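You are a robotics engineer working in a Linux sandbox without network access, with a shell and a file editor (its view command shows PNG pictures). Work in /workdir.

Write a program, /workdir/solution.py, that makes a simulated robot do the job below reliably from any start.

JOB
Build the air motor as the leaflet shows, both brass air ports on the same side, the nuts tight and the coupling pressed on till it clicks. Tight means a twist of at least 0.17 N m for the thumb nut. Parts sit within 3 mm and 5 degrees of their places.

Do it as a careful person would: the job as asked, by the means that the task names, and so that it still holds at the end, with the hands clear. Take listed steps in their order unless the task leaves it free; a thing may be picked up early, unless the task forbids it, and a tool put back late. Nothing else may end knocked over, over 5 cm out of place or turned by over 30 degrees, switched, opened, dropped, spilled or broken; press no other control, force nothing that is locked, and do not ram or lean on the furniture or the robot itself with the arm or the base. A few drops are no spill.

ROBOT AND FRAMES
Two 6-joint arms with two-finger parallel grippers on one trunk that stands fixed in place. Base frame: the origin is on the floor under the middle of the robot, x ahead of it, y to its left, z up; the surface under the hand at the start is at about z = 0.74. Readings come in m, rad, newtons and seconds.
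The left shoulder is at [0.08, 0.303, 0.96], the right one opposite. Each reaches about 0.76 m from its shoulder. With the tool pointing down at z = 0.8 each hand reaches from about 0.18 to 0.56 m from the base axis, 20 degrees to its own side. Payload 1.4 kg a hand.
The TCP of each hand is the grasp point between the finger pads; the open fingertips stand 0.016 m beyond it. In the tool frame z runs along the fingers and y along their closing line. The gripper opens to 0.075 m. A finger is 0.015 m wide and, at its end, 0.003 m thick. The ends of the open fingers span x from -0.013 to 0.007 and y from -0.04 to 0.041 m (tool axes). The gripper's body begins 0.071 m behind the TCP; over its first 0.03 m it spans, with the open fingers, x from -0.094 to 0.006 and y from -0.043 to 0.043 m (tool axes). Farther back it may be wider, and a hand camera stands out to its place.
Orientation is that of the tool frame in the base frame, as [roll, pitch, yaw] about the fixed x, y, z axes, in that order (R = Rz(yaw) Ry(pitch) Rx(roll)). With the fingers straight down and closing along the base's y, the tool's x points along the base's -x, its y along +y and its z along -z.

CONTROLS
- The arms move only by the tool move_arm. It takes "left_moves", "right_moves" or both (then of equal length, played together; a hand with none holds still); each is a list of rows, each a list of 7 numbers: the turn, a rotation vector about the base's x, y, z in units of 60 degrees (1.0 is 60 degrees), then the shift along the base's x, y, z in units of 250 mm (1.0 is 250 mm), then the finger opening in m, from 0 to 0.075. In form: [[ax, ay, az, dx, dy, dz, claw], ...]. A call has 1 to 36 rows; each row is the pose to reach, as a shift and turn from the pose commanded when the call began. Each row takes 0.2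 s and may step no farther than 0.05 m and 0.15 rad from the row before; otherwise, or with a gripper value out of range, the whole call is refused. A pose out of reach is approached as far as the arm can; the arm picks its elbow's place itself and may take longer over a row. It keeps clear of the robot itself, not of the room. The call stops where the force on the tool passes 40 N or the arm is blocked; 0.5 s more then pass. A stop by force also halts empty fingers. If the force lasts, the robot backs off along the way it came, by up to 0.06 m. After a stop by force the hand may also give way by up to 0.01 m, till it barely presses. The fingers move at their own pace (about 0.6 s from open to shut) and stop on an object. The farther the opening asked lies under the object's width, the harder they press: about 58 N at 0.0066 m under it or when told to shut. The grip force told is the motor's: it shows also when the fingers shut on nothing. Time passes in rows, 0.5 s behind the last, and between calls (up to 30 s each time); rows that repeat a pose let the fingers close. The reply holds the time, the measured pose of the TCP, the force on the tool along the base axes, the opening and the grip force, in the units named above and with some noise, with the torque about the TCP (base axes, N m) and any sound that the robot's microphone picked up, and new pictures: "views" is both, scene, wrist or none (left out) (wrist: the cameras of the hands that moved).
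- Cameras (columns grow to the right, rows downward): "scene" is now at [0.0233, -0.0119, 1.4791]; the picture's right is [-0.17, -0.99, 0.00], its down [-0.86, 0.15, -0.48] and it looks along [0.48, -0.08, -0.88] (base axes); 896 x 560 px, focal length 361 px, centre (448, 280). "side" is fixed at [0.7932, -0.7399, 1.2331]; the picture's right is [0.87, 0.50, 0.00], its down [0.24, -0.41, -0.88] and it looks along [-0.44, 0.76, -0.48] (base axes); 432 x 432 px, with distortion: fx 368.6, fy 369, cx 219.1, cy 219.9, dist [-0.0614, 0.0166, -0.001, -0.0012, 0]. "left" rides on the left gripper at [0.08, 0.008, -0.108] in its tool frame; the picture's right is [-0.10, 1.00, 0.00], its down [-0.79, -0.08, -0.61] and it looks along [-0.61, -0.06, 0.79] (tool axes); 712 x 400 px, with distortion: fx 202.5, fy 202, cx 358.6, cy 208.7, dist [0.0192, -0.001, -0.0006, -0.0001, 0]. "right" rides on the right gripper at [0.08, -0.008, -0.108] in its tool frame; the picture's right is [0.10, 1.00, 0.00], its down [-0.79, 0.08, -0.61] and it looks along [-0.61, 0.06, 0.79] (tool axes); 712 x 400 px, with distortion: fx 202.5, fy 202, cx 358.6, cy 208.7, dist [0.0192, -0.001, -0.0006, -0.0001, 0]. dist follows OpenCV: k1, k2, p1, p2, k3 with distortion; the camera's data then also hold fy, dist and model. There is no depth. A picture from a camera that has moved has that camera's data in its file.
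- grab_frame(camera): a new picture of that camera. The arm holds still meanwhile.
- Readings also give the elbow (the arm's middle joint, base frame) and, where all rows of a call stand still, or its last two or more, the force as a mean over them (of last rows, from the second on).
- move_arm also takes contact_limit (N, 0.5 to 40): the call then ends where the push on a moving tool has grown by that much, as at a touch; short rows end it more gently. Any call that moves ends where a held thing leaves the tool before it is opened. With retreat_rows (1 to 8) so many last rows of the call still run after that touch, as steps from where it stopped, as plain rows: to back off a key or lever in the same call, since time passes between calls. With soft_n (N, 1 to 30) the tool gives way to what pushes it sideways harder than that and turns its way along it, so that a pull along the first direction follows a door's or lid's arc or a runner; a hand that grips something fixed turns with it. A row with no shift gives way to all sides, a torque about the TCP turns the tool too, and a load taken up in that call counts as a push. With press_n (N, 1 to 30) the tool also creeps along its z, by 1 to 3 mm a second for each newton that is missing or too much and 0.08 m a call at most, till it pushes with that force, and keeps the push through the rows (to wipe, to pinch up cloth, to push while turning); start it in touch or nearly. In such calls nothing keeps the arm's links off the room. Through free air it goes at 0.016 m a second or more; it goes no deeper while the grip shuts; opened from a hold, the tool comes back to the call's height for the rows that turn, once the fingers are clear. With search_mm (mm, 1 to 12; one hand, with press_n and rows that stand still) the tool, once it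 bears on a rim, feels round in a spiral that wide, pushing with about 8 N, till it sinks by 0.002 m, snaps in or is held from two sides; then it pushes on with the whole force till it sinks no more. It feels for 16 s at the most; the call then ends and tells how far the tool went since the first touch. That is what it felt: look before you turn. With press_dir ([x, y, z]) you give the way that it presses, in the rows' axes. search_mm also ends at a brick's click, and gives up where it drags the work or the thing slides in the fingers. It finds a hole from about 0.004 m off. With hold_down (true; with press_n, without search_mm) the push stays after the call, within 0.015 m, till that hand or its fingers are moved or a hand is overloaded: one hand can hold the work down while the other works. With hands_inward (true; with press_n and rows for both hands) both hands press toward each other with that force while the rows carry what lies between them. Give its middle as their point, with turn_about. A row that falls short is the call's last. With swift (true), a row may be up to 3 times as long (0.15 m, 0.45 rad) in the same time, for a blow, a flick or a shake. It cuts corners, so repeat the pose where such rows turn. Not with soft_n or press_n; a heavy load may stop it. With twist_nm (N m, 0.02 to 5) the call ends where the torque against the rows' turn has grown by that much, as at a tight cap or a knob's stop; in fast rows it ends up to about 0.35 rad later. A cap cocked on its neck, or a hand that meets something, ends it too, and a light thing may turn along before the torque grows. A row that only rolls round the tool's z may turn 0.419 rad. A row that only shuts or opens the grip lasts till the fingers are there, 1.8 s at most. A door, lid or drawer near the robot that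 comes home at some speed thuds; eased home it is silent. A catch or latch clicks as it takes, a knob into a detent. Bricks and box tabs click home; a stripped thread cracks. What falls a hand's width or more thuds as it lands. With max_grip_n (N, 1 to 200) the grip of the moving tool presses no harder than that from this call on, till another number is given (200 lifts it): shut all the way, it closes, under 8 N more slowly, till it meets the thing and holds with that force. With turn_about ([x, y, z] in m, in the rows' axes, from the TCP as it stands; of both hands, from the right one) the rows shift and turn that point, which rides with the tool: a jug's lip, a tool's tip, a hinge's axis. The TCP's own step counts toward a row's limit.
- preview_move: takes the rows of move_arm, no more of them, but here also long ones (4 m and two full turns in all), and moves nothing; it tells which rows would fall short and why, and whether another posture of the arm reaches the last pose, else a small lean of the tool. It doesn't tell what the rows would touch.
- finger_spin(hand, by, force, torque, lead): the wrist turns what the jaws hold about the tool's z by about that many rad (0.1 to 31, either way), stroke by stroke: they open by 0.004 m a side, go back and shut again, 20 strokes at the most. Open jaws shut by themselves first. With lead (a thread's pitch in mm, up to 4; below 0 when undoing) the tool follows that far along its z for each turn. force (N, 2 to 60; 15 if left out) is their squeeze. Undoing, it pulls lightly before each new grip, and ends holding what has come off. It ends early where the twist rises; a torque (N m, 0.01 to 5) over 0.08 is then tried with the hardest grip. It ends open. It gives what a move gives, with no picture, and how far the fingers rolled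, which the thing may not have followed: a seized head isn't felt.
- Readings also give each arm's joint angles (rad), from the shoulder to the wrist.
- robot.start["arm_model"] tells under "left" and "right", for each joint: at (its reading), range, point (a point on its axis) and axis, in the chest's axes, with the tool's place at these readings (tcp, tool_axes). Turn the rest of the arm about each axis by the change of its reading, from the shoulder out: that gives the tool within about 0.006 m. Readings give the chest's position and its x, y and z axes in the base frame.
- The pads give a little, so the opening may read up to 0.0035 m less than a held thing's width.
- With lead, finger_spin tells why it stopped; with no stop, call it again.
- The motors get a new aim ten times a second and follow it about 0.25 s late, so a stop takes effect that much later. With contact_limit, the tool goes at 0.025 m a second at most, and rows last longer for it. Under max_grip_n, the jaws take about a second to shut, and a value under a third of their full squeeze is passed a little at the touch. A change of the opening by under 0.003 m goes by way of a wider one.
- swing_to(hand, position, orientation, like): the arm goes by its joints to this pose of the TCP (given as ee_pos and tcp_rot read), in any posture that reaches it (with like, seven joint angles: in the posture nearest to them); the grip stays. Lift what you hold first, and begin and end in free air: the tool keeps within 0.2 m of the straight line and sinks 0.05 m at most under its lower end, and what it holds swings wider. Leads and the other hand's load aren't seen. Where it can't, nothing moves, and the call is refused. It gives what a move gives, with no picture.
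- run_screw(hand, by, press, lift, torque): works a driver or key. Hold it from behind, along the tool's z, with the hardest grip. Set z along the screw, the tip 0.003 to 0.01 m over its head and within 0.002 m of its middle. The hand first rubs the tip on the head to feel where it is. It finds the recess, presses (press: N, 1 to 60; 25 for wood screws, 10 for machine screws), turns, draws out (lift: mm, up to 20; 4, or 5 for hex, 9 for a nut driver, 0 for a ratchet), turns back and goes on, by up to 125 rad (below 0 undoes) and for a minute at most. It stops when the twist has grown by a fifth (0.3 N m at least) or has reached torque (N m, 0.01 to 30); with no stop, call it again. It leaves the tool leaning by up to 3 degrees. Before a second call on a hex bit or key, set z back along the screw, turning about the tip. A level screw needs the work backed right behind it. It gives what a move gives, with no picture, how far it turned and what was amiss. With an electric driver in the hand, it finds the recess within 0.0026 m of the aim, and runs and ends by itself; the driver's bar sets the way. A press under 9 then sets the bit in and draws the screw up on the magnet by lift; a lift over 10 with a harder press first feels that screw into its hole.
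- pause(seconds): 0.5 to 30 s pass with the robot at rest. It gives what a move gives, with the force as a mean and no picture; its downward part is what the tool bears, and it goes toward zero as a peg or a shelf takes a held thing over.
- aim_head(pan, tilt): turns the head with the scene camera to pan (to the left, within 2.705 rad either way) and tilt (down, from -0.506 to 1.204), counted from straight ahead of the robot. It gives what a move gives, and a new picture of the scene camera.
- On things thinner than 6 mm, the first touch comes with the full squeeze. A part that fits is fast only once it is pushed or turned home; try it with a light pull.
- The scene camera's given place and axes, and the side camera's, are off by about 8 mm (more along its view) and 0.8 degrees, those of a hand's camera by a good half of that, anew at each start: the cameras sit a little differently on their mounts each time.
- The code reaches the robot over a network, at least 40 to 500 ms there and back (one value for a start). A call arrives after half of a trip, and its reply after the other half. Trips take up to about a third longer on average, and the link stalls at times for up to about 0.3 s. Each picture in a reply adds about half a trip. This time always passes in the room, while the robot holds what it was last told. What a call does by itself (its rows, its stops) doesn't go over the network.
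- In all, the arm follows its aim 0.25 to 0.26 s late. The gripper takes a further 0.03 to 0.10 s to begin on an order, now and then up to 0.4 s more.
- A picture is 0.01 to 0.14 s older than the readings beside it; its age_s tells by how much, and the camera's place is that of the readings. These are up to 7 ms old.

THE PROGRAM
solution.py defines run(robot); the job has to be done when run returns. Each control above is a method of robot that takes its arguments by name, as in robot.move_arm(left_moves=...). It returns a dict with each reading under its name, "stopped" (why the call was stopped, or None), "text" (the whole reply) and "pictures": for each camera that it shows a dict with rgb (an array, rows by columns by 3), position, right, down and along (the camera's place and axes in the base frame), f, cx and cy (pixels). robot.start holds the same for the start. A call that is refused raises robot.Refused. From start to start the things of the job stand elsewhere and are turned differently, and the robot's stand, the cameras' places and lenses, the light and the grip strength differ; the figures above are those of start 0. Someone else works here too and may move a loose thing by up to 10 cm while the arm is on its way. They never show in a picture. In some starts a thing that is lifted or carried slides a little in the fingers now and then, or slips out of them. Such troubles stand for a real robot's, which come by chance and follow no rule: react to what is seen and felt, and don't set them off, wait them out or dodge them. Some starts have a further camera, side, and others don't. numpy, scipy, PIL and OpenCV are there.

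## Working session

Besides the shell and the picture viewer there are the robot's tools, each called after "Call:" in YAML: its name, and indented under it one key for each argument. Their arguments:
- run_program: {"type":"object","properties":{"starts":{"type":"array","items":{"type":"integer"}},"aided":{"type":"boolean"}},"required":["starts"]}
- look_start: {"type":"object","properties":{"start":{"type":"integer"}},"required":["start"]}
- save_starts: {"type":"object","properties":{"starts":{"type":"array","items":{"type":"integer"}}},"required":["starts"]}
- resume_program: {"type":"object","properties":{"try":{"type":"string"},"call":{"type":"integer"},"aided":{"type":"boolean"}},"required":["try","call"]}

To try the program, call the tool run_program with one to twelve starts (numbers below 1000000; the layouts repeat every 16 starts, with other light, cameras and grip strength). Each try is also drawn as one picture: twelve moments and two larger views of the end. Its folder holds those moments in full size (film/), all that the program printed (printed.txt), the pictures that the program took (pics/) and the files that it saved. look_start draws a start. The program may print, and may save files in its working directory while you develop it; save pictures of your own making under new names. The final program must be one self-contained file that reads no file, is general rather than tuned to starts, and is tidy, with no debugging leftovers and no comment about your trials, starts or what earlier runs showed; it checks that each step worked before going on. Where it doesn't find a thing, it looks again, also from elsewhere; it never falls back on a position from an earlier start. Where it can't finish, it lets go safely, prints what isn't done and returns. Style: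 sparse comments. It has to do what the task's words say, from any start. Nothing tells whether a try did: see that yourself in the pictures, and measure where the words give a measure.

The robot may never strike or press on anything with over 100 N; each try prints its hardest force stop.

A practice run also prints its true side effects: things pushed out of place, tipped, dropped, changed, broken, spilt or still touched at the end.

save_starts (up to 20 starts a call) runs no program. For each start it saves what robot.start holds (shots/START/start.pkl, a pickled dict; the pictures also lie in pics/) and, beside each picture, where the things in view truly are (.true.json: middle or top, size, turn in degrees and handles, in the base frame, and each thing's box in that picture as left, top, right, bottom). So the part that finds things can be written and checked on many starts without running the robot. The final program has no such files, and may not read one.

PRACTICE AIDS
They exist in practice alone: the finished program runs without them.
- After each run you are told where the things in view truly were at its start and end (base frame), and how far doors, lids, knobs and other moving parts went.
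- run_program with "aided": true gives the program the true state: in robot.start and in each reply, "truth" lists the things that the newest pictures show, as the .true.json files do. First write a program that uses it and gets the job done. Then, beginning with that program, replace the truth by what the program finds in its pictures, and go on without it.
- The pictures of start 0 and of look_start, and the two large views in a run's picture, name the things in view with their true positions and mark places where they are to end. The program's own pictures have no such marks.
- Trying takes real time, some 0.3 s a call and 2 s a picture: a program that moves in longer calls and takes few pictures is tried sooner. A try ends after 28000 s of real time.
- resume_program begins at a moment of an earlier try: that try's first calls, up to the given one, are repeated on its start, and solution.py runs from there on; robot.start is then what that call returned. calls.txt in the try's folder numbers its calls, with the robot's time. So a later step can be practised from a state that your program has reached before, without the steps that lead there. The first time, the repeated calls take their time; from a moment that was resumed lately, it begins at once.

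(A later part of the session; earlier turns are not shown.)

```bash
cd /workdir && ls src dev w | head -150 && wc -l src/*.py
```

```text
dev:
ba0.py
ba1.py
bl0.py
chaos.py
cks.txt
clean.py
col0.py
common.py
crops.py
drop.py
ed.py
ends.py
err1.py
err2.py
err3.py
ex1.py
ex2.py
ex3.py
exlib.py
fake.py
fing0.py
fing1.py
fr0.py
fr1.py
fr2.py
full.py
hook.py
kin0.py
lg.sh
mk.sh
models0.py
mont.py
mv.py
over.py
over2.py
par.sh
parts_dim.py
pl0.py
q1.py
q2.py
q3.py
q4.py
q5.py
q6.py
rect.py
replay.py
s_bear.py
sd0.py
sd1.py
sd2.py
slam0.py
t1.py
t10.py
t11.py
t12.py
t13.py
t14.py
t15.py
t16.py
t17.py
t18.py
t2.py
t20.py
t21.py
t3.py
t30.py
t36.py
t4.py
t5.py
t6.py
t7.py
t8.py
t9.py
t_fall.py
t_lie.py
t_pl.py
t_rand.py
t_slide.py
t_survey.py
t_why.py
tlib.py
tr.py
util.py
vis0.py

src:
a_geom.py
b_shapes.py
c_vision.py
d_filter.py
e_scene.py
e_sweep.py
f_arm.py
g_grasp.py
h_bench.py
i_hands.py
j_job.py
k_run.py

w:
V.pkl
a.jpg
a.png
b.png
ba1.pkl
c.png
clean.py
e1.py
f1.txt
f10.png
f11.png
f12.png
f14.png
f15.png
f16.png
f18.png
f19.png
f2.txt
f20.png
f22.png
f23.png
f24.png
f26.png
f27.png
f28.png
f30.png
f31.png
f32.png
f33.png
f34.png
f35.png
f36.png
f37.png
f38.png
f4.png
f40.png
f42.png
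f44.png
f46.png
f48.png
f50.png
f52.png
f54.png
f56.png
f58.png
f59.png
f6.png
f60.png
f61.png
   178 src/a_geom.py
   224 src/b_shapes.py
   223 src/c_vision.py
   116 src/d_filter.py
   236 src/e_scene.py
   133 src/e_sweep.py
   233 src/f_arm.py
   117 src/g_grasp.py
   232 src/h_bench.py
   239 src/i_hands.py
   476 src/j_job.py
    19 src/k_run.py
  2426 total
```

```bash
cd /workdir && cat src/b_shapes.py && cat dev/ed.py dev/mk.sh dev/clean.py dev/full.py
```

```text
# ---------------------------------------------------------------- edge models (sizes in mm)

def hull(discs, step=1.2):
    """Evenly spaced points and normals on the convex hull of discs (x, y, r)."""
    d = np.array(discs, float)
    a = (np.arange(721) + 0.5) * np.pi / 360
    N = np.c_[np.cos(a), np.sin(a)]
    k = (N @ d[:, :2].T + d[:, 2]).argmax(1)
    P = d[k, :2] + N * d[k, 2:]
    s = np.r_[0, np.cumsum(norm(np.diff(P, axis=0)))]
    n = max(12, int(s[-1] / step))
    t = (np.arange(n) + 0.5) * s[-1] / n
    P, N = (np.c_[np.interp(t, s, A[:, 0]), np.interp(t, s, A[:, 1])] for A in (P, N))
    return P, unit(N)


def disc(r, x=0, y=0):
    return [(x, y, r)]


def box(x0, x1, y0, y1, r=0.2):
    return [(x, y, r) for x in (x0 + r, x1 - r) for y in (y0 + r, y1 - r)]


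class Solid:
    def blocks(self, P, eye):
        """Which of the lines from the points P to the eye pass through this solid."""
        d = eye - P
        length = norm(d)
        d = d / length[:, None] + 1e-9
        a, b = (self.low - P) / d, (self.high - P) / d
        t0 = np.maximum(np.minimum(a, b).max(1), 0.8 * MM)
        t1 = np.minimum(np.maximum(a, b).min(1), length - 0.03)
        hit = t1 > t0
        if hit.any():
            t0, t1 = t0[hit, None], t1[hit, None]
            t = t0 + (t1 - t0) * np.linspace(0, 1, int((t1 - t0).max() / (1.5 * MM)) + 2)
            hit[hit] = self.inside(P[hit, None] + d[hit, None] * t[..., None]).any(1)
        return hit


class Shape(Solid):
    """Upright prisms (outline, bottom, top, edge radius) less holes, with painted rings and upright edges."""
    CELL = 0.25
    QUADRANTS = np.array([(-1, -1), (-1, 1), (1, -1), (1, 1)])

    def __init__(self, colour, solids, holes=(), rings=(), creases=(), lumps=(), period=0.0, step=1.2):
        self.colour, self.solids, self.period = colour, solids, period
        filled = [*solids, *lumps]
        rim = np.vstack([hull(p[0])[0] for p in filled])
        self.levels = np.unique([z for p in (*filled, *holes) for z in p[1:3]])
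        self.low = np.r_[rim.min(0) - 1.5, self.levels[0]] * MM
        self.high = np.r_[rim.max(0) + 1.5, self.levels[-1]] * MM
        self.height, self.radius = self.high[2], norm(rim).max() * MM
        self.middle = np.array([0, 0, np.mean(max(solids, key=lambda p: p[0][0][2])[1:3]) * MM])
        self.span = np.hypot(self.radius, max(self.middle[2], self.height - self.middle[2]))
        nx, ny = ((self.high - self.low)[:2] / MM / self.CELL).astype(int) + 1
        self.grid = np.zeros((len(self.levels) + 1, ny, nx), np.uint8)
        for value, group in ((1, filled), (0, holes)):
            for discs, z0, z1, _ in group:
                polygon = np.round((hull(discs, 0.3)[0] - self.low[:2] / MM) / self.CELL * 16).astype(np.int32)
                for i in np.nonzero((self.levels[:-1] >= z0) & (self.levels[1:] <= z1))[0]:
                    cv2.fillPoly(self.grid[i + 1], [polygon], value, shift=4)
        self.core = np.array([cv2.erode(g, np.ones((3, 3), np.uint8)) for g in self.grid])
        self.blobs = [np.array([[x, y, z] for x, y in hull(p[0], 4)[0] for z in p[1:3]]) * MM for p in solids]
        self.skin = np.vstack([self.surface(*p[:3], 2.6 * step) for p in filled]) * MM
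        self.corners = self.skin[ConvexHull(self.skin).vertices]

        # Rows: point, normals of the two faces, edge radius, kind (0 hollow, 1 proud, 2 painted).
        rows = []
        for discs, z0, z1, radius in (*solids, *holes):
            P, N = hull(discs, step)
            N = np.c_[N, np.zeros(len(P))]
            for z in (z0, z1):
                X = np.c_[P, np.full(len(P), z)]
                full = np.array([self.inside((X + 0.5 * a * N + 0.3 * b * UP) * MM, self.grid)
                                 for a, b in self.QUADRANTS]).T
                count, away = full.sum(1), -(full @ self.QUADRANTS)
                rows.append(np.c_[X * MM, N * away[:, :1], UP * away[:, 1:], (count == 1) * radius * MM,
                                  count == 1][count % 2 == 1])
        for discs, z in rings:
            rows.append([[x * MM, y * MM, z * MM, *n, 0, *UP, 0, 2] for (x, y), n in zip(*hull(discs, step))])
        for (x, y), z0, z1, a, b in creases:
            rows.append([[x * MM, y * MM, z * MM, *a, 0, *b, 0, 0.3 * MM, 1] for z in np.arange(z0 + 1, z1, 2.4)])
        self.rims = np.vstack(rows)

    @staticmethod
    def surface(discs, z0, z1, step):
        rim = hull(discs, step)[0]
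        middle = rim.mean(0)
        wall = [np.c_[rim, np.full(len(rim), z)] for z in np.linspace(z0, z1, int((z1 - z0) / (1.5 * step)) + 2)]
        top = [np.c_[middle + k * (rim[::2] - middle), np.full(len(rim[::2]), z1)] for k in (0.35, 0.7)]
        return np.vstack(wall + top)

    def inside(self, P, grid=None):
        grid = self.core if grid is None else grid
        ix, iy = (np.clip(((P[..., k] - self.low[k]) / (MM * self.CELL) + 0.5).astype(int), 0, grid.shape[2 - k] - 1)
                  for k in (0, 1))
        return grid[np.searchsorted(self.levels, P[..., 2] / MM), iy, ix] > 0

    def edges(self, eye):
        """Rows of point, tangent, outward normal and weight for the edges that face the eye."""
        X, A, B, radius, kind = np.split(self.rims, [3, 6, 9, 10], axis=1)
        a, b = (((eye - X) * N).sum(1, keepdims=True) for N in (A, B))
        contour = (kind == 1) & (a * b < 0)
        facing = np.where(kind == 1, (a > 0) | (b > 0), (b > 0) & ((a > 0) | (kind == 2)))
        out = unit(np.where(contour, A * np.abs(b) + B * np.abs(a), A + B))
        weight = facing * np.where(contour | (kind == 2), 1, np.where(kind == 1, 0.35, 0.15))
        rows = [np.hstack([X + radius * (out - A - B), np.cross(A, B), out, weight, X + 0.1 * MM * out])]
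        for discs, z0, z1, _ in self.solids:
            d = np.array(discs, float)
            e = eye[:2] / MM - d[:, :2]
            if (norm(e) < d[:, 2] + 2).any():
                continue
            z = np.linspace(z0 + 1, z1 - 1, max(2, round((z1 - z0) / 1.7)))
            for sign in (-1, 1):
                angle = np.arctan2(e[:, 1], e[:, 0]) + sign * np.arccos(d[:, 2] / norm(e))
                k = (sign * wrap(angle - angle[0])).argmax() if len(d) == 1 else self.outermost(d, angle, eye)
                n = np.array([np.cos(angle[k]), np.sin(angle[k]), 0])
                Q = (np.r_[d[k, :2], 0] + d[k, 2] * n + np.outer(z, UP)) * MM
                real = self.inside(Q - 0.4 * MM * n, self.grid) & ~self.inside(Q + 0.5 * MM * n, self.grid)
                rows.append(np.c_[Q, np.tile(np.r_[UP, n], (len(z), 1)), real, Q + 0.1 * MM * n])
        rows = np.vstack(rows)
        return rows[rows[:, 9] > 0]

    @staticmethod
    def outermost(discs, angle, eye):
        N = np.c_[np.cos(angle), np.sin(angle)]
        return (N @ discs[:, :2].T + discs[:, 2] - (N @ eye[:2] / MM)[:, None]).max(1).argmin()


def block(xs, ys, zs):
    return [(x, y, z) for x in xs for y in ys for z in zs]


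class Gripper(Solid):
    """The hand in its tool frame. Finger points are (x, distance from the pad's plane, z)."""
    INNER = np.array([(6, 0, 16), (-5.8, 0.1, 15.8), (-23.9, 0.3, -6), (-49.3, 2.3, -35), (-70, 3, -58)]) * MM
    OUTER = np.array([(6, 2.9, 16), (7.2, 7, -12.2), (8.8, 18.4, -43.6), (7, 27, -58)]) * MM
    SECTIONS = [block((-6, 6), (0, 3), [16]), block((-29, 7.2), (0, 7), [-12]), block((-52, 8.5), (1, 17), [-38]),
                block((-74, 8.5), (2, 27), [-58]), block((-90, 8.5), (2, 27), [-70])]
    FINGER = [np.array(a + b) * MM for a, b in zip(SECTIONS, SECTIONS[1:])]
    BODY = [np.array(b) * MM for b in (block((-94, 7), (-48, 48), (-66, -101)), block((-84, -4), (-40, 40), (-101, -215)),
                                       np.array(block((-13, 13), (-23, 23), (2, -25))) @ ry(37.7 * DEG) + [80, 0, -108],
                                       block((0, 75), (-16, 16), (-108, -135)))]
    FACES = [np.unique(ConvexHull(piece).equations.round(6), axis=0) for piece in FINGER + BODY]
    colour, middle, span = None, np.array([-0.04, 0, -0.07]), 0.13
    low, high = np.array([-0.097, -0.07, -0.17]), np.array([0.012, 0.07, 0.018])

    def __init__(self):
        self.gap = 0.075

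    @classmethod
    def pieces(cls, gap):
        return [(p + [0, gap / 2, 0]) * [1, s, 1] for p in cls.FINGER for s in (-1, 1)] + cls.BODY

    @classmethod
    def distance(cls, P, gap, fingers=True):
        """How near the points, given in the tool frame, come to the hand."""
        P = P[(np.abs(P - [0, 0, -0.1]) < [0.125, 0.095, 0.145]).all(1)]
        if not len(P):
            return 0.03
        Q = np.c_[P[:, 0], np.abs(P[:, 1]) - gap / 2, P[:, 2]]
        return min(0.03, *(((Q if i < len(cls.FINGER) else P) @ f[:, :3].T + f[:, 3]).max(1).min()
                           for i, f in enumerate(cls.FACES) if fingers or i >= len(cls.FINGER)))

    def inside(self, P):
        x, y, z = P[..., 0], np.abs(P[..., 1]) - self.gap / 2, P[..., 2]
        back = np.interp(-z, -self.INNER[1:, 2], self.INNER[1:, 0])
        front, thick = (np.interp(-z, -self.OUTER[:, 2], self.OUTER[:, k]) for k in (0, 1))
        finger = (z < 0.017) & (x > back - MM) & (x < front + MM) & (y > -0.8 * MM) & (y < thick + MM)
        body = (z < -0.056) & (y < np.maximum(0.029, 0.047 - self.gap / 2)) & ((z > -0.105) | (y < 0.035 - self.gap / 2))
        return finger | body

    def edges(self, eye):
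        rows = []
        for sign in (-1, 1):
            for line, out in ((self.INNER, -1), (self.OUTER, 1), (np.array([self.INNER[0], self.OUTER[0]]), 0)):
                line = line * [1, sign, 1] + [0, sign * self.gap / 2, 0]
                normal = np.array([0, sign * out, 1 - abs(out)])
                if out < 0 and sign * eye[1] > self.gap / 2 - 0.006:
                    continue
                for a, b in zip(line, line[1:]):
                    for t in np.linspace(0.15, 0.85, int(np.clip(norm(b - a) / (1.5 * MM), 2, 10))):
                        p = a + t * (b - a)
                        if p[2] > (-0.045 if out > 0 else -0.022):
                            rows.append([*p, *unit(b - a), *normal, 1 if out else 3, *p])
        return np.array(rows)


ROTOR = [(disc(4.9), 0, 9, 0.8), (disc(18), 9, 48.2, 0.5), (disc(4.9), 48.2, 77.2, 1)]


def rotor_shape():
    ways = [np.array(u) for u in ((1, 0), (0, 1), (-1, 0), (0, -1))]
    slots = [box(7, 20, -1.8, 1.8), box(-20, -7, -1.8, 1.8), box(-1.8, 1.8, 7, 20), box(-1.8, 1.8, -20, -7)]
    creases = [(17.9 * u + 1.8 * s * u[::-1], 9, 48.2, u, -s * u[::-1]) for u in ways for s in (-1, 1)]
    return Shape("metal", ROTOR, [(s, 9, 48.2, 0.3) for s in slots], creases=creases, period=np.pi / 2)


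LEMON = [(0, 0, 27), (32, 0, 8), (-32, 0, 8)]
STUDS, PEGS = (-32, 32), (-5, -55)
SHAPES = {
    "base": Shape("metal", [(LEMON, 0, 16, 0.6), *((disc(2.9, x), 16, 82, 0.8) for x in STUDS)],
                  [(disc(13.15), 8, 16, 0.5), (disc(6), 0, 8, 0.3)], lumps=[(box(-5, 5, -30, -26), 3, 13, 0)],
                  period=2 * np.pi),
    "cylinder": Shape("green", [(LEMON, 0, 40, 0.6)],
                      [(disc(20.6, 0, 2), 0, 40, 0.5), *((disc(3.45, x), 0, 40, 0.5) for x in STUDS)],
                      lumps=[(box(-6, 6, -30, -26), 14, 26, 0)], period=2 * np.pi),
    "plate": Shape("dark", [(LEMON, 0, 14, 0.6)],
                   [(disc(13.05), 6, 14, 0.5), (disc(5.7), 0, 6, 0.3), *((disc(3.65, x), 0, 14, 0.5) for x in STUDS)],
                   period=np.pi),
    "rotor": rotor_shape(),
    "lying rotor": Shape("metal", ROTOR),
    "nut": Shape("yellow", [(disc(6.9), 0, 14.2, 0.5), (disc(12.1), 14.2, 26, 0.6)], [(disc(3.1), 0, 26, 0.5)]),
    "coupling": Shape("blue", [(disc(10.9), 0, 24.4, 0.6), (disc(7.5), 24.4, 32, 0.6)]),
    "bearing": Shape("red", [(disc(12.8), 0, 8, 0.6)], [(disc(5.4), 0, 8, 0.6)], rings=[(disc(7.1), 8), (disc(11.9), 8)]),
    "vane": Shape("orange", [(box(-5.45, 5.45, -1.5, 1.5, 0.4), 0, 39, 0.4)], period=np.pi),
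    "vane rack": Shape("white", [(box(-20, 20, -86, 86, 0.5), 0, 6, 0.5), (box(-11, 11, -72, 72, 0.5), 6, 18, 0.3)],
                       step=2.5, period=np.pi),
    "bearing rack": Shape("white", [(box(-25, 25, -85, 85, 0.5), 0, 16, 0.5)], [(disc(6, 0, 55), 4, 16, 0.3)],
                          lumps=[(disc(r, 0, y), z0, z1, 0) for y in PEGS for r, z0, z1 in ((6, 16, 26), (4, 26, 32))],
                          step=2.5, period=2 * np.pi),
}
def _p(f): return '/workdir/'+(f if '.' in f else 'src/'+f+'.py')
def sub(f,a,b,n=1):
    f=_p(f); s=open(f).read(); assert s.count(a)>=1,(f,a); assert n==0 or s.count(a)==n,(f,a,s.count(a)); open(f,'w').write(s.replace(a,b))
def cut(f,a,b,new):
    f=_p(f); s=open(f).read(); i=s.index(a); j=s.index(b,i) if b else len(s); open(f,'w').write(s[:i]+new+s[j:])
#!/bin/bash
# usage: mk.sh experiment.py [resume] [upto] [tries]
cd /workdir; for f in src/[a-j]*.py dev/util.py dev/hook.py "$1"; do cat $f; echo; echo; done > solution.py
echo "RESUME='${2}' or None; UPTO=${3:-None}; TRIES=${4:-3}" >> solution.py
python3 -m py_compile solution.py && echo built
"""Builds the final solution.py from src/: drops the note lines."""
import glob,re,ast,sys
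parts=[]
for f in sorted(glob.glob('/workdir/src/[a-k]*.py')):
    s=open(f).read()
    s=s.replace('def note(*words):\n    pass\n\n\n','')
    s=''.join(l for l in s.splitlines(True) if not re.match(r'\s*note\(',l))
    parts.append(s.strip('\n')+'\n')
s='\n\n'.join(parts)
ast.parse(s)
assert 'note(' not in s
open(sys.argv[1] if len(sys.argv)>1 else '/workdir/solution.py','w').write(s)
print('clean',len(s.splitlines()),'lines')
import traceback
def run(robot):
    start=int(os.getcwd().split('start')[-1]) if 'start' in os.getcwd() else -1
    job=begin(robot,RESUME)
    try:
        if not RESUME:
            job.done=0; job.prepare(); job.todo=list(job.steps()); checkpoint(job,'survey')
            for t in job.scene.things: note('   ',t.name,show(t.pose()),'port %.0f'%t.port,err(t))
        for name,*step in job.todo[job.done:UPTO]:
            note('STEP',name)
            job.attempt(*step); job.done+=1; checkpoint(job,'after '+name)
        job.clear_hands(); note('DONE'); print('DONE')
    except Exception as e:
        note('FAILED',traceback.format_exc()); print('FAILED at',job.done,repr(e))
```

```bash
cd /workdir && cat src/c_vision.py src/d_filter.py
```

```text
# ---------------------------------------------------------------- pictures

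HUES = {"green": (-128, 30, 0.12), "yellow": (-78, 20, 0.22), "orange": (-40, 20, 0.2),
        "red": (-3, 20, 0.2), "blue": (127, 28, 0.36)}


class View:
    """One picture, taken by the camera frame `camera`."""

    def __init__(self, picture, camera):
        self.camera, self.rgb = camera, picture["rgb"]
        self.f = np.array([picture["f"], picture.get("fy", picture["f"])])
        self.c = np.array([picture["cx"], picture["cy"]]) - 0.4
        self.k = np.array(picture.get("dist", np.zeros(5)), float)
        self.size = np.array(self.rgb.shape[1::-1])
        ycc = cv2.cvtColor(self.rgb, cv2.COLOR_RGB2YCrCb).astype(np.float32) * np.float32([1, 1.3, 1.3])
        self.image = cv2.GaussianBlur(ycc, (0, 0), 0.5)
        self.maps = {}

    def pixels(self, C):
        p = np.clip(C[..., :2] / np.maximum(C[..., 2:], 1e-3), -3, 3)
        x, y = p[..., 0], p[..., 1]
        r = x * x + y * y
        k1, k2, p1, p2, _ = self.k
        g = 1 + k1 * r + k2 * r * r
        return self.c + self.f * np.stack([x * g + 2 * p1 * x * y + p2 * (r + 2 * x * x),
                                           y * g + p1 * (r + 2 * y * y) + 2 * p2 * x * y], -1)

    def project(self, P):
        return self.pixels(apply(inv(self.camera.pose()), P))

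    def within(self, uv, border=3):
        return (uv > border).all(-1) & (uv < self.size - 1 - border).all(-1)

    def on_plane(self, uv, z):
        """Where the rays of these pixels meet the level z."""
        uv = np.asarray(uv, float)
        ray = np.concatenate([(uv - self.c) / self.f, np.ones(uv.shape[:-1] + (1,))], -1)
        for _ in range(4):
            ray[..., :2] += (uv - self.pixels(ray)) / self.f
        T = self.camera.pose()
        ray = ray @ T[:3, :3].T
        return T[:3, 3] + ray * ((z - T[2, 3]) / np.minimum(ray[..., 2:], -1e-3))

    def sample(self, image, uv, how=cv2.INTER_LINEAR):
        uv = np.atleast_2d(uv).astype(np.float32)
        return cv2.remap(image, uv[..., 0], uv[..., 1], how, borderMode=cv2.BORDER_REPLICATE)

    def colour(self, name):
        """How much each pixel looks like that material, judged against the bench's own colour."""
        if not self.maps:
            log = np.log(cv2.GaussianBlur(self.rgb.astype(np.float32), (0, 0), 0.6) + 10)
            tone = np.dstack([log[..., 0] - log[..., 1], log[..., 2] - log[..., 1], log[..., 1]])
            uv = np.mgrid[4:self.size[0]:6, 4:self.size[1]:6].reshape(2, -1).T
            P, t = self.on_plane(uv, TABLE), tone[uv[:, 1], uv[:, 0]]
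            t = t[(P[:, 0] > 0.2) & (P[:, 0] < 0.75) & (np.abs(P[:, 1]) < 0.55) & (t[:, 2] > np.log(60))]
            t = t[(t[:, 1] - t[:, 0] < 0.6) & (t[:, 1] - t[:, 0] > np.quantile(t[:, 1] - t[:, 0], 0.7) - 0.08)] \
                if len(t) > 50 else t
            bench = np.median(t, 0) if len(t) > 50 else np.array([-0.1, 0.14, np.log(140)])
            a, b, light = np.moveaxis(tone - bench.astype(np.float32), 2, 0)
            self.tone = a, b, light
            hue, strength = np.degrees(np.arctan2(b + 0.13, a - 0.1)), np.hypot(b + 0.13, a - 0.1)
            for key, (middle, width, least) in HUES.items():
                self.maps[key] = (ramp(np.abs(wrap(hue - middle, 360)), width * 1.2, width * 0.7)
                                  * ramp(strength, least * 0.7, least * 1.3))
            plain = ramp(sum(self.maps.values()), 0.6, 0.1)
            grey = ramp(a - b, 0.06, 0.15) * plain
            self.maps["brass"] = ramp(np.abs(wrap(hue + 72, 360)), 36, 26) * ramp(strength, 0.13, 0.25)
            self.maps["bench"] = ramp(a - b, 0.16, 0.1)
            self.maps["dark"] = ramp(light, -0.55, -0.85) * plain
            self.maps["white"] = grey * ramp(light, 0.08, 0.25)
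            self.maps["grey"] = grey * (1 - self.maps["dark"])
            self.maps["metal"] = self.maps["grey"] * (1 - 0.7 * self.maps["white"])
        return self.maps[name].astype(np.float32)

    def responses(self):
        """Edge strength for eight directions of the edge's normal, blurred for the coarse search."""
        if not hasattr(self, "oriented"):
            image = cv2.GaussianBlur(self.image, (0, 0), 0.7)
            gx, gy = cv2.Sobel(image, -1, 1, 0, scale=1 / 8), cv2.Sobel(image, -1, 0, 1, scale=1 / 8)
            xx, xy, yy = ((u * v) @ np.ones(3, np.float32) for u, v in ((gx, gx), (gx, gy), (gy, gy)))
            maps = []
            for a in np.arange(8) * np.pi / 4:
                m = np.maximum(np.float32(np.cos(a)) * (xx - yy) + np.float32(2 * np.sin(a)) * xy, 0) / (xx + yy + 9)
                m = m * m
                maps.append(cv2.GaussianBlur(m - 0.5 * cv2.blur(m, (13, 13)), (0, 0), 0.9))
            self.oriented = np.pad(np.array(maps), ((0, 0), (PAD, PAD), (PAD, PAD)))
        return self.oriented

    def edges_near(self, uv, normal, sigma):
        """Offset along the normal, and strength, of the likeliest edge at each point."""
        reach = np.ceil(2.5 * sigma + 1)
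        t = np.arange(-reach - 0.5, reach + 0.51, 0.5)
        line, along = uv[:, None] + normal[:, None] * t[:, None], (normal[:, ::-1] * [1, -1])[:, None]
        profile = sum(self.sample(self.image, line + k * along, cv2.INTER_CUBIC) for k in (-0.8, 0, 0.8)) / 3
        g = norm(profile[:, 2:] - profile[:, :-2])
        t, mid = t[2:-2], g[:, 1:-1]
        score = ((mid >= g[:, :-2]) & (mid > g[:, 2:])) * np.sqrt(mid) * np.exp(-0.5 * (t / sigma) ** 2)
        k, i = score.argmax(1), np.arange(len(uv))
        a, b, c = g[i, k], g[i, k + 1], g[i, k + 2]
        offset = t[k] + np.clip(0.25 * (a - c) / np.minimum(a - 2 * b + c, -1e-6), -0.3, 0.3)
        return offset, np.where(score.max(1) > 0, b, 0)


PAD = 64


class Outline:
    """The edge points of a body that one view shows, with the body's expected pose rel in that view."""

    def __init__(self, view, body, others, where=None):
        self.view, self.body, shape = view, body, body.shape
        camera, T = view.camera.pose(), body.pose() if where is None else where
        self.rel, eye = inv(camera) @ T, apply(inv(T), camera[:3, 3])
        e = shape.edges(eye)
        if isinstance(shape, Shape):
            e = e[~shape.blocks(e[:, 10:], eye)]
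        total = e[:, 9].sum() + 1e-9
        C = apply(self.rel, e[:, :3])
        e = e[(C[:, 2] > 0.02) & view.within(view.pixels(C))]
        for other in others:
            if other is not body and len(e):
                U = inv(other.pose()) @ T
                a, b = apply(U, shape.middle) - other.shape.middle, apply(U, eye) - other.shape.middle
                nearest = a + (b - a) * np.clip(a @ (a - b) / ((b - a) @ (b - a)), 0, 1)
                if norm(nearest) < shape.span + other.shape.span:
                    e = e[~other.shape.blocks(apply(U, e[:, 10:]), apply(U, eye))]
        self.P, self.tangent, self.out, self.weight = e[:, :3], e[:, 3:6], e[:, 6:9], e[:, 9]
        self.seen = self.weight.sum() / total
        self.twins = [inv(camera) @ t.pose() for t in others if t is not body and t.name == body.name]
        self.size = self.linear(self.rel)[3].sum() if len(e) else 0

    def linear(self, rel):
        """Pixels, edge normals, their change with the body's pose, and weights."""
        C = apply(rel, self.P)
        uv = self.view.pixels(C)
        D = (self.view.pixels(C[:, None] + 1e-5 * rel[:3, :3].T) - uv[:, None]) / 1e-5
        t = np.einsum("nji,nj->ni", D, self.tangent)
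        normal = unit(t[:, ::-1] * [1, -1])
        g = np.einsum("nji,ni->nj", D, normal)
        sign = np.where((g * self.out).sum(1) < 0, -1, 1)[:, None]
        weight = self.weight * np.minimum(1, norm(t) * 0.8 * MM) * self.view.within(uv)
        return uv, normal * sign, np.c_[g, np.cross(self.P, g)] * sign, weight

    def measure(self, rel, sigma):
        """Information matrix and vector on the pose at rel, and the share of edges found there."""
        uv, normal, J, weight = self.linear(rel)
        offset, strength = self.view.edges_near(uv, normal, sigma)
        clear = strength ** 2 / (strength ** 2 + 20)
        share = (weight * clear / (1 + (offset / 0.9) ** 4)).sum() / (weight.sum() + 1e-9)
        w = weight * clear / (1 + (offset / (0.6 * sigma)) ** 2) ** 1.5 / 0.8 ** 2
        # Blur makes a thing look a little fatter or thinner; that unknown is taken out.
        J = np.c_[J, self.weight >= 1]
        H, b = J.T @ (J * w[:, None]), J.T @ (w * offset)
        k = H[:6, 6] / (H[6, 6] + 1 / 0.2 ** 2)
        return H[:6, :6] - np.outer(k, H[6, :6]), b[:6] - k * b[6], share

    def settle(self, rel, prior, sigmas):
        """The best pose near rel, given the inverse covariance around the expected pose."""
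        for sigma in sigmas:
            H, b, share = self.measure(rel, sigma)
            rel = nudge(rel, np.linalg.solve(H + prior, b - prior @ twist(self.rel, rel)))
        return rel, share

    def tint(self, rel, reach=0):
        """How well the body's colour fills its outline, for each shift up to reach pixels."""
        shape = self.body.shape
        if shape.colour is None:
            return np.zeros((2 * reach + 1, 2 * reach + 1), np.float32)
        polygons = [self.view.pixels(apply(rel, blob)) for blob in shape.blobs]
        uv = np.vstack(polygons)
        lo = np.clip(uv.min(0) - 6, 0, self.view.size - 2).astype(int)
        hi = np.clip(uv.max(0) + 7, lo + 1, self.view.size).astype(int)
        mask = np.zeros((hi - lo)[::-1], np.uint8)
        for p in polygons:
            cv2.fillConvexPoly(mask, cv2.convexHull(np.round((p - lo) * 8).astype(np.int32)), 1, shift=3)
        ring = cv2.dilate(mask, np.ones((9, 9), np.uint8)) - cv2.dilate(mask, np.ones((3, 3), np.uint8))
        kernel = mask / (mask.sum() + 1.0) - 0.7 * ring / (ring.sum() + 1.0)
        area = np.pad(self.view.colour(shape.colour), reach)[lo[1]:hi[1] + 2 * reach, lo[0]:hi[0] + 2 * reach]
        return cv2.matchTemplate(area, kernel.astype(np.float32), cv2.TM_CCORR)

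    def search(self, cov, keep=3):
        """Likely poses within the covariance, as (score, pose), by sliding the outline over the picture."""
        uv, normal, J, weight = self.linear(self.rel)
        centre = np.average(self.P, 0, weight + 1e-9)
        at = self.view.pixels(apply(self.rel, centre))
        G = np.array([self.view.pixels(apply(nudge(self.rel, d), centre)) - at for d in np.eye(6) * 1e-5]).T / 1e-5
        S = G @ cov @ G.T + 0.3 * np.eye(2)
        K = cov @ G.T @ np.linalg.inv(S)
        root = np.linalg.cholesky(cov - K @ G @ cov + 1e-12 * np.eye(6))
        size, ways = np.linalg.eigh((J @ root).T @ (J @ root * weight[:, None]) / (weight.sum() + 1e-9))
        steps = [np.linspace(-2, 2, 2 * n + 1) * (n > 0)
                 for n in np.minimum(np.sqrt(np.maximum(size, 0)) * 2 / 1.6, [0, 0, 0, 1, 2, 5]).astype(int)]
        trials = np.array(np.meshgrid(*steps)).reshape(6, -1).T
        trials = trials[np.argsort(norm(trials))[:45]]
        reach = int(np.clip(3 * np.sqrt(np.linalg.eigvalsh(S)[1]), 2, PAD - 1))
        shifts = np.moveaxis(np.mgrid[-reach:reach + 1, -reach:reach + 1][::-1], 0, 2)
        ground = 0.5 * self.tint(self.rel, reach) - 0.012 * np.einsum("...i,ij,...j", shifts, np.linalg.inv(S), shifts)
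        for T in self.twins:
            C, radius, depth = apply(T, centre), self.body.shape.radius, 3 * np.sqrt(np.trace(cov[:3, :3]))
            if C[2] > 0.02 and abs(norm(C) - norm(apply(self.rel, centre))) < radius + depth:
                ground -= norm(at + shifts - self.view.pixels(C)) < radius * self.view.f[0] / C[2]
        pick = np.searchsorted(np.cumsum(weight), (np.arange(110) + 0.5) / 110 * weight.sum())
        pick = np.minimum(pick, len(weight) - 1)
        ways_of = np.round(np.arctan2(normal[pick, 1], normal[pick, 0]) / (np.pi / 8)).astype(int) % 8
        maps, found = self.view.responses(), []
        for trial in trials:
            d = root @ ways @ trial
            p = self.view.pixels(apply(nudge(self.rel, d), self.P[pick]))
            p = np.round(np.clip(p, 0, self.view.size - 1)).astype(int) + PAD - reach
            score = sum(maps[k, y:y + 2 * reach + 1, x:x + 2 * reach + 1] for k, (x, y) in zip(ways_of, p))
            score = 1.6 * score / len(pick) + ground - 0.008 * trial @ trial
            i = np.unravel_index(score.argmax(), score.shape)
            found.append((score[i], d, shifts[i]))
        best = []
        for score, d, shift in sorted(found, key=lambda f: -f[0])[:keep]:
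            move = K @ shift
            for _ in range(2):
                move += K @ (at + shift - self.view.pixels(apply(nudge(self.rel, d + move), centre)))
            best.append((score, nudge(self.rel, d + move)))
        return best


# ---------------------------------------------------------------- the filter

class Filter:
    """Covariance P over all unknowns; x is the correction that is not yet taken into them."""

    def __init__(self):
        self.x, self.P, self.frames = np.zeros(0), np.zeros((0, 0)), []

    def add(self, frame, sd):
        n = len(self.x)
        self.x = np.pad(self.x, (0, len(sd)))
        self.P = np.pad(self.P, (0, len(sd)))
        self.P[n:, n:] = np.diag(np.square(sd))
        self.frames.append(frame)
        return slice(n, n + len(sd))

    def solve(self, terms):
        """Sets x from terms (A, H, z) with H A x = z, and returns the covariance that would follow."""
        if not terms:
            self.x[:] = 0
            return self.P
        A, z = np.vstack([t[0] for t in terms]), np.concatenate([t[2] for t in terms])
        HA = np.vstack([t[1] @ t[0] for t in terms])
        gain = self.P @ A.T @ np.linalg.inv(np.eye(len(z)) + HA @ self.P @ A.T)
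        self.x = gain @ z
        P = self.P - gain @ HA @ self.P
        return (P + P.T) / 2

    def commit(self, terms):
        self.P = self.solve(terms)
        for frame in self.frames:
            frame.commit()
        self.x[:] = 0

    def between(self, a, b):
        """Pose of b in a's frame, and its change with the unknowns."""
        rel = inv(a.pose()) @ b.pose()
        return rel, b.jacobian() - adjoint(inv(rel)) @ a.jacobian()

    def constrain(self, a, b, error, sd):
        """Takes in that error(pose of b in a's frame) is zero, to within sd."""
        rel, A = self.between(a, b)
        e = np.atleast_1d(error(rel))
        D = np.array([np.atleast_1d(error(nudge(rel, d))) - e for d in np.eye(6) * 1e-6]).T / 1e-6
        H = np.diag(1 / np.square(np.broadcast_to(sd, e.shape)))
        self.commit([(D @ A, H, -H @ e)])


class Frame:
    """An uncertain pose relative to a parent frame."""

    def __init__(self, filt, parent, rel, sd, shape=None, name=""):
        self.filter, self.parent, self.rel, self.shape, self.name = filt, parent, rel, shape, name
        self.i = filt.add(self, sd)

    def local(self):
        return nudge(self.rel, self.filter.x[self.i])

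    def commit(self):
        self.rel = self.local()

    def pose(self):
        return self.local() if self.parent is None else self.parent.pose() @ self.local()

    def jacobian(self):
        J = np.zeros((6, len(self.filter.x)))
        if self.parent is not None:
            J = adjoint(inv(self.local())) @ self.parent.jacobian()
        J[:, self.i] += np.eye(6)
        return J

    def loosen(self, sd, axes=None):
        """Adds uncertainty, given in the body's own axes or in those of the world pose `axes`."""
        self.filter.P[self.i, self.i] += self.variance(sd, axes)

    def variance(self, sd, axes=None):
        A = np.eye(6) if axes is None else adjoint(inv(self.pose()) @ axes)
        return A @ np.diag(np.square(sd)) @ A.T

    def turn(self, R, about=np.zeros(3)):
        T, P = pose(R, about - R @ about), self.filter.P
        A = adjoint(inv(T))
        P[self.i] = A @ P[self.i]
        P[:, self.i] = P[:, self.i] @ A.T
        self.rel = self.rel @ T

    def rides_on(self, other):
        return self is other or isinstance(self.parent, Frame) and self.parent.rides_on(other)

    def reset(self, parent, rel, sd):
        self.parent, self.rel = parent, rel
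        self.filter.P[self.i] = self.filter.P[:, self.i] = 0
        self.loosen(sd)

    def attach(self, parent):
        """Hands the frame to another parent without moving it."""
        rel, A = self.filter.between(parent, self)
        P = self.filter.P
        P[self.i] = A @ P
        P[:, self.i] = P @ A.T
        self.parent, self.rel = parent, rel


def rigid(T):
    u, _, v = np.linalg.svd(T[:3, :3])
    return pose(u @ v, T[:3, 3])


def told_pose(picture):
    return rigid(pose(np.array([picture[k] for k in ("right", "down", "along")]).T, picture["position"]))


def read_pose(reply, side):
    return pose(Rotation.from_euler("xyz", reply[side + "_tcp_rot"]).as_matrix(), reply[side + "_ee_pos"])
```

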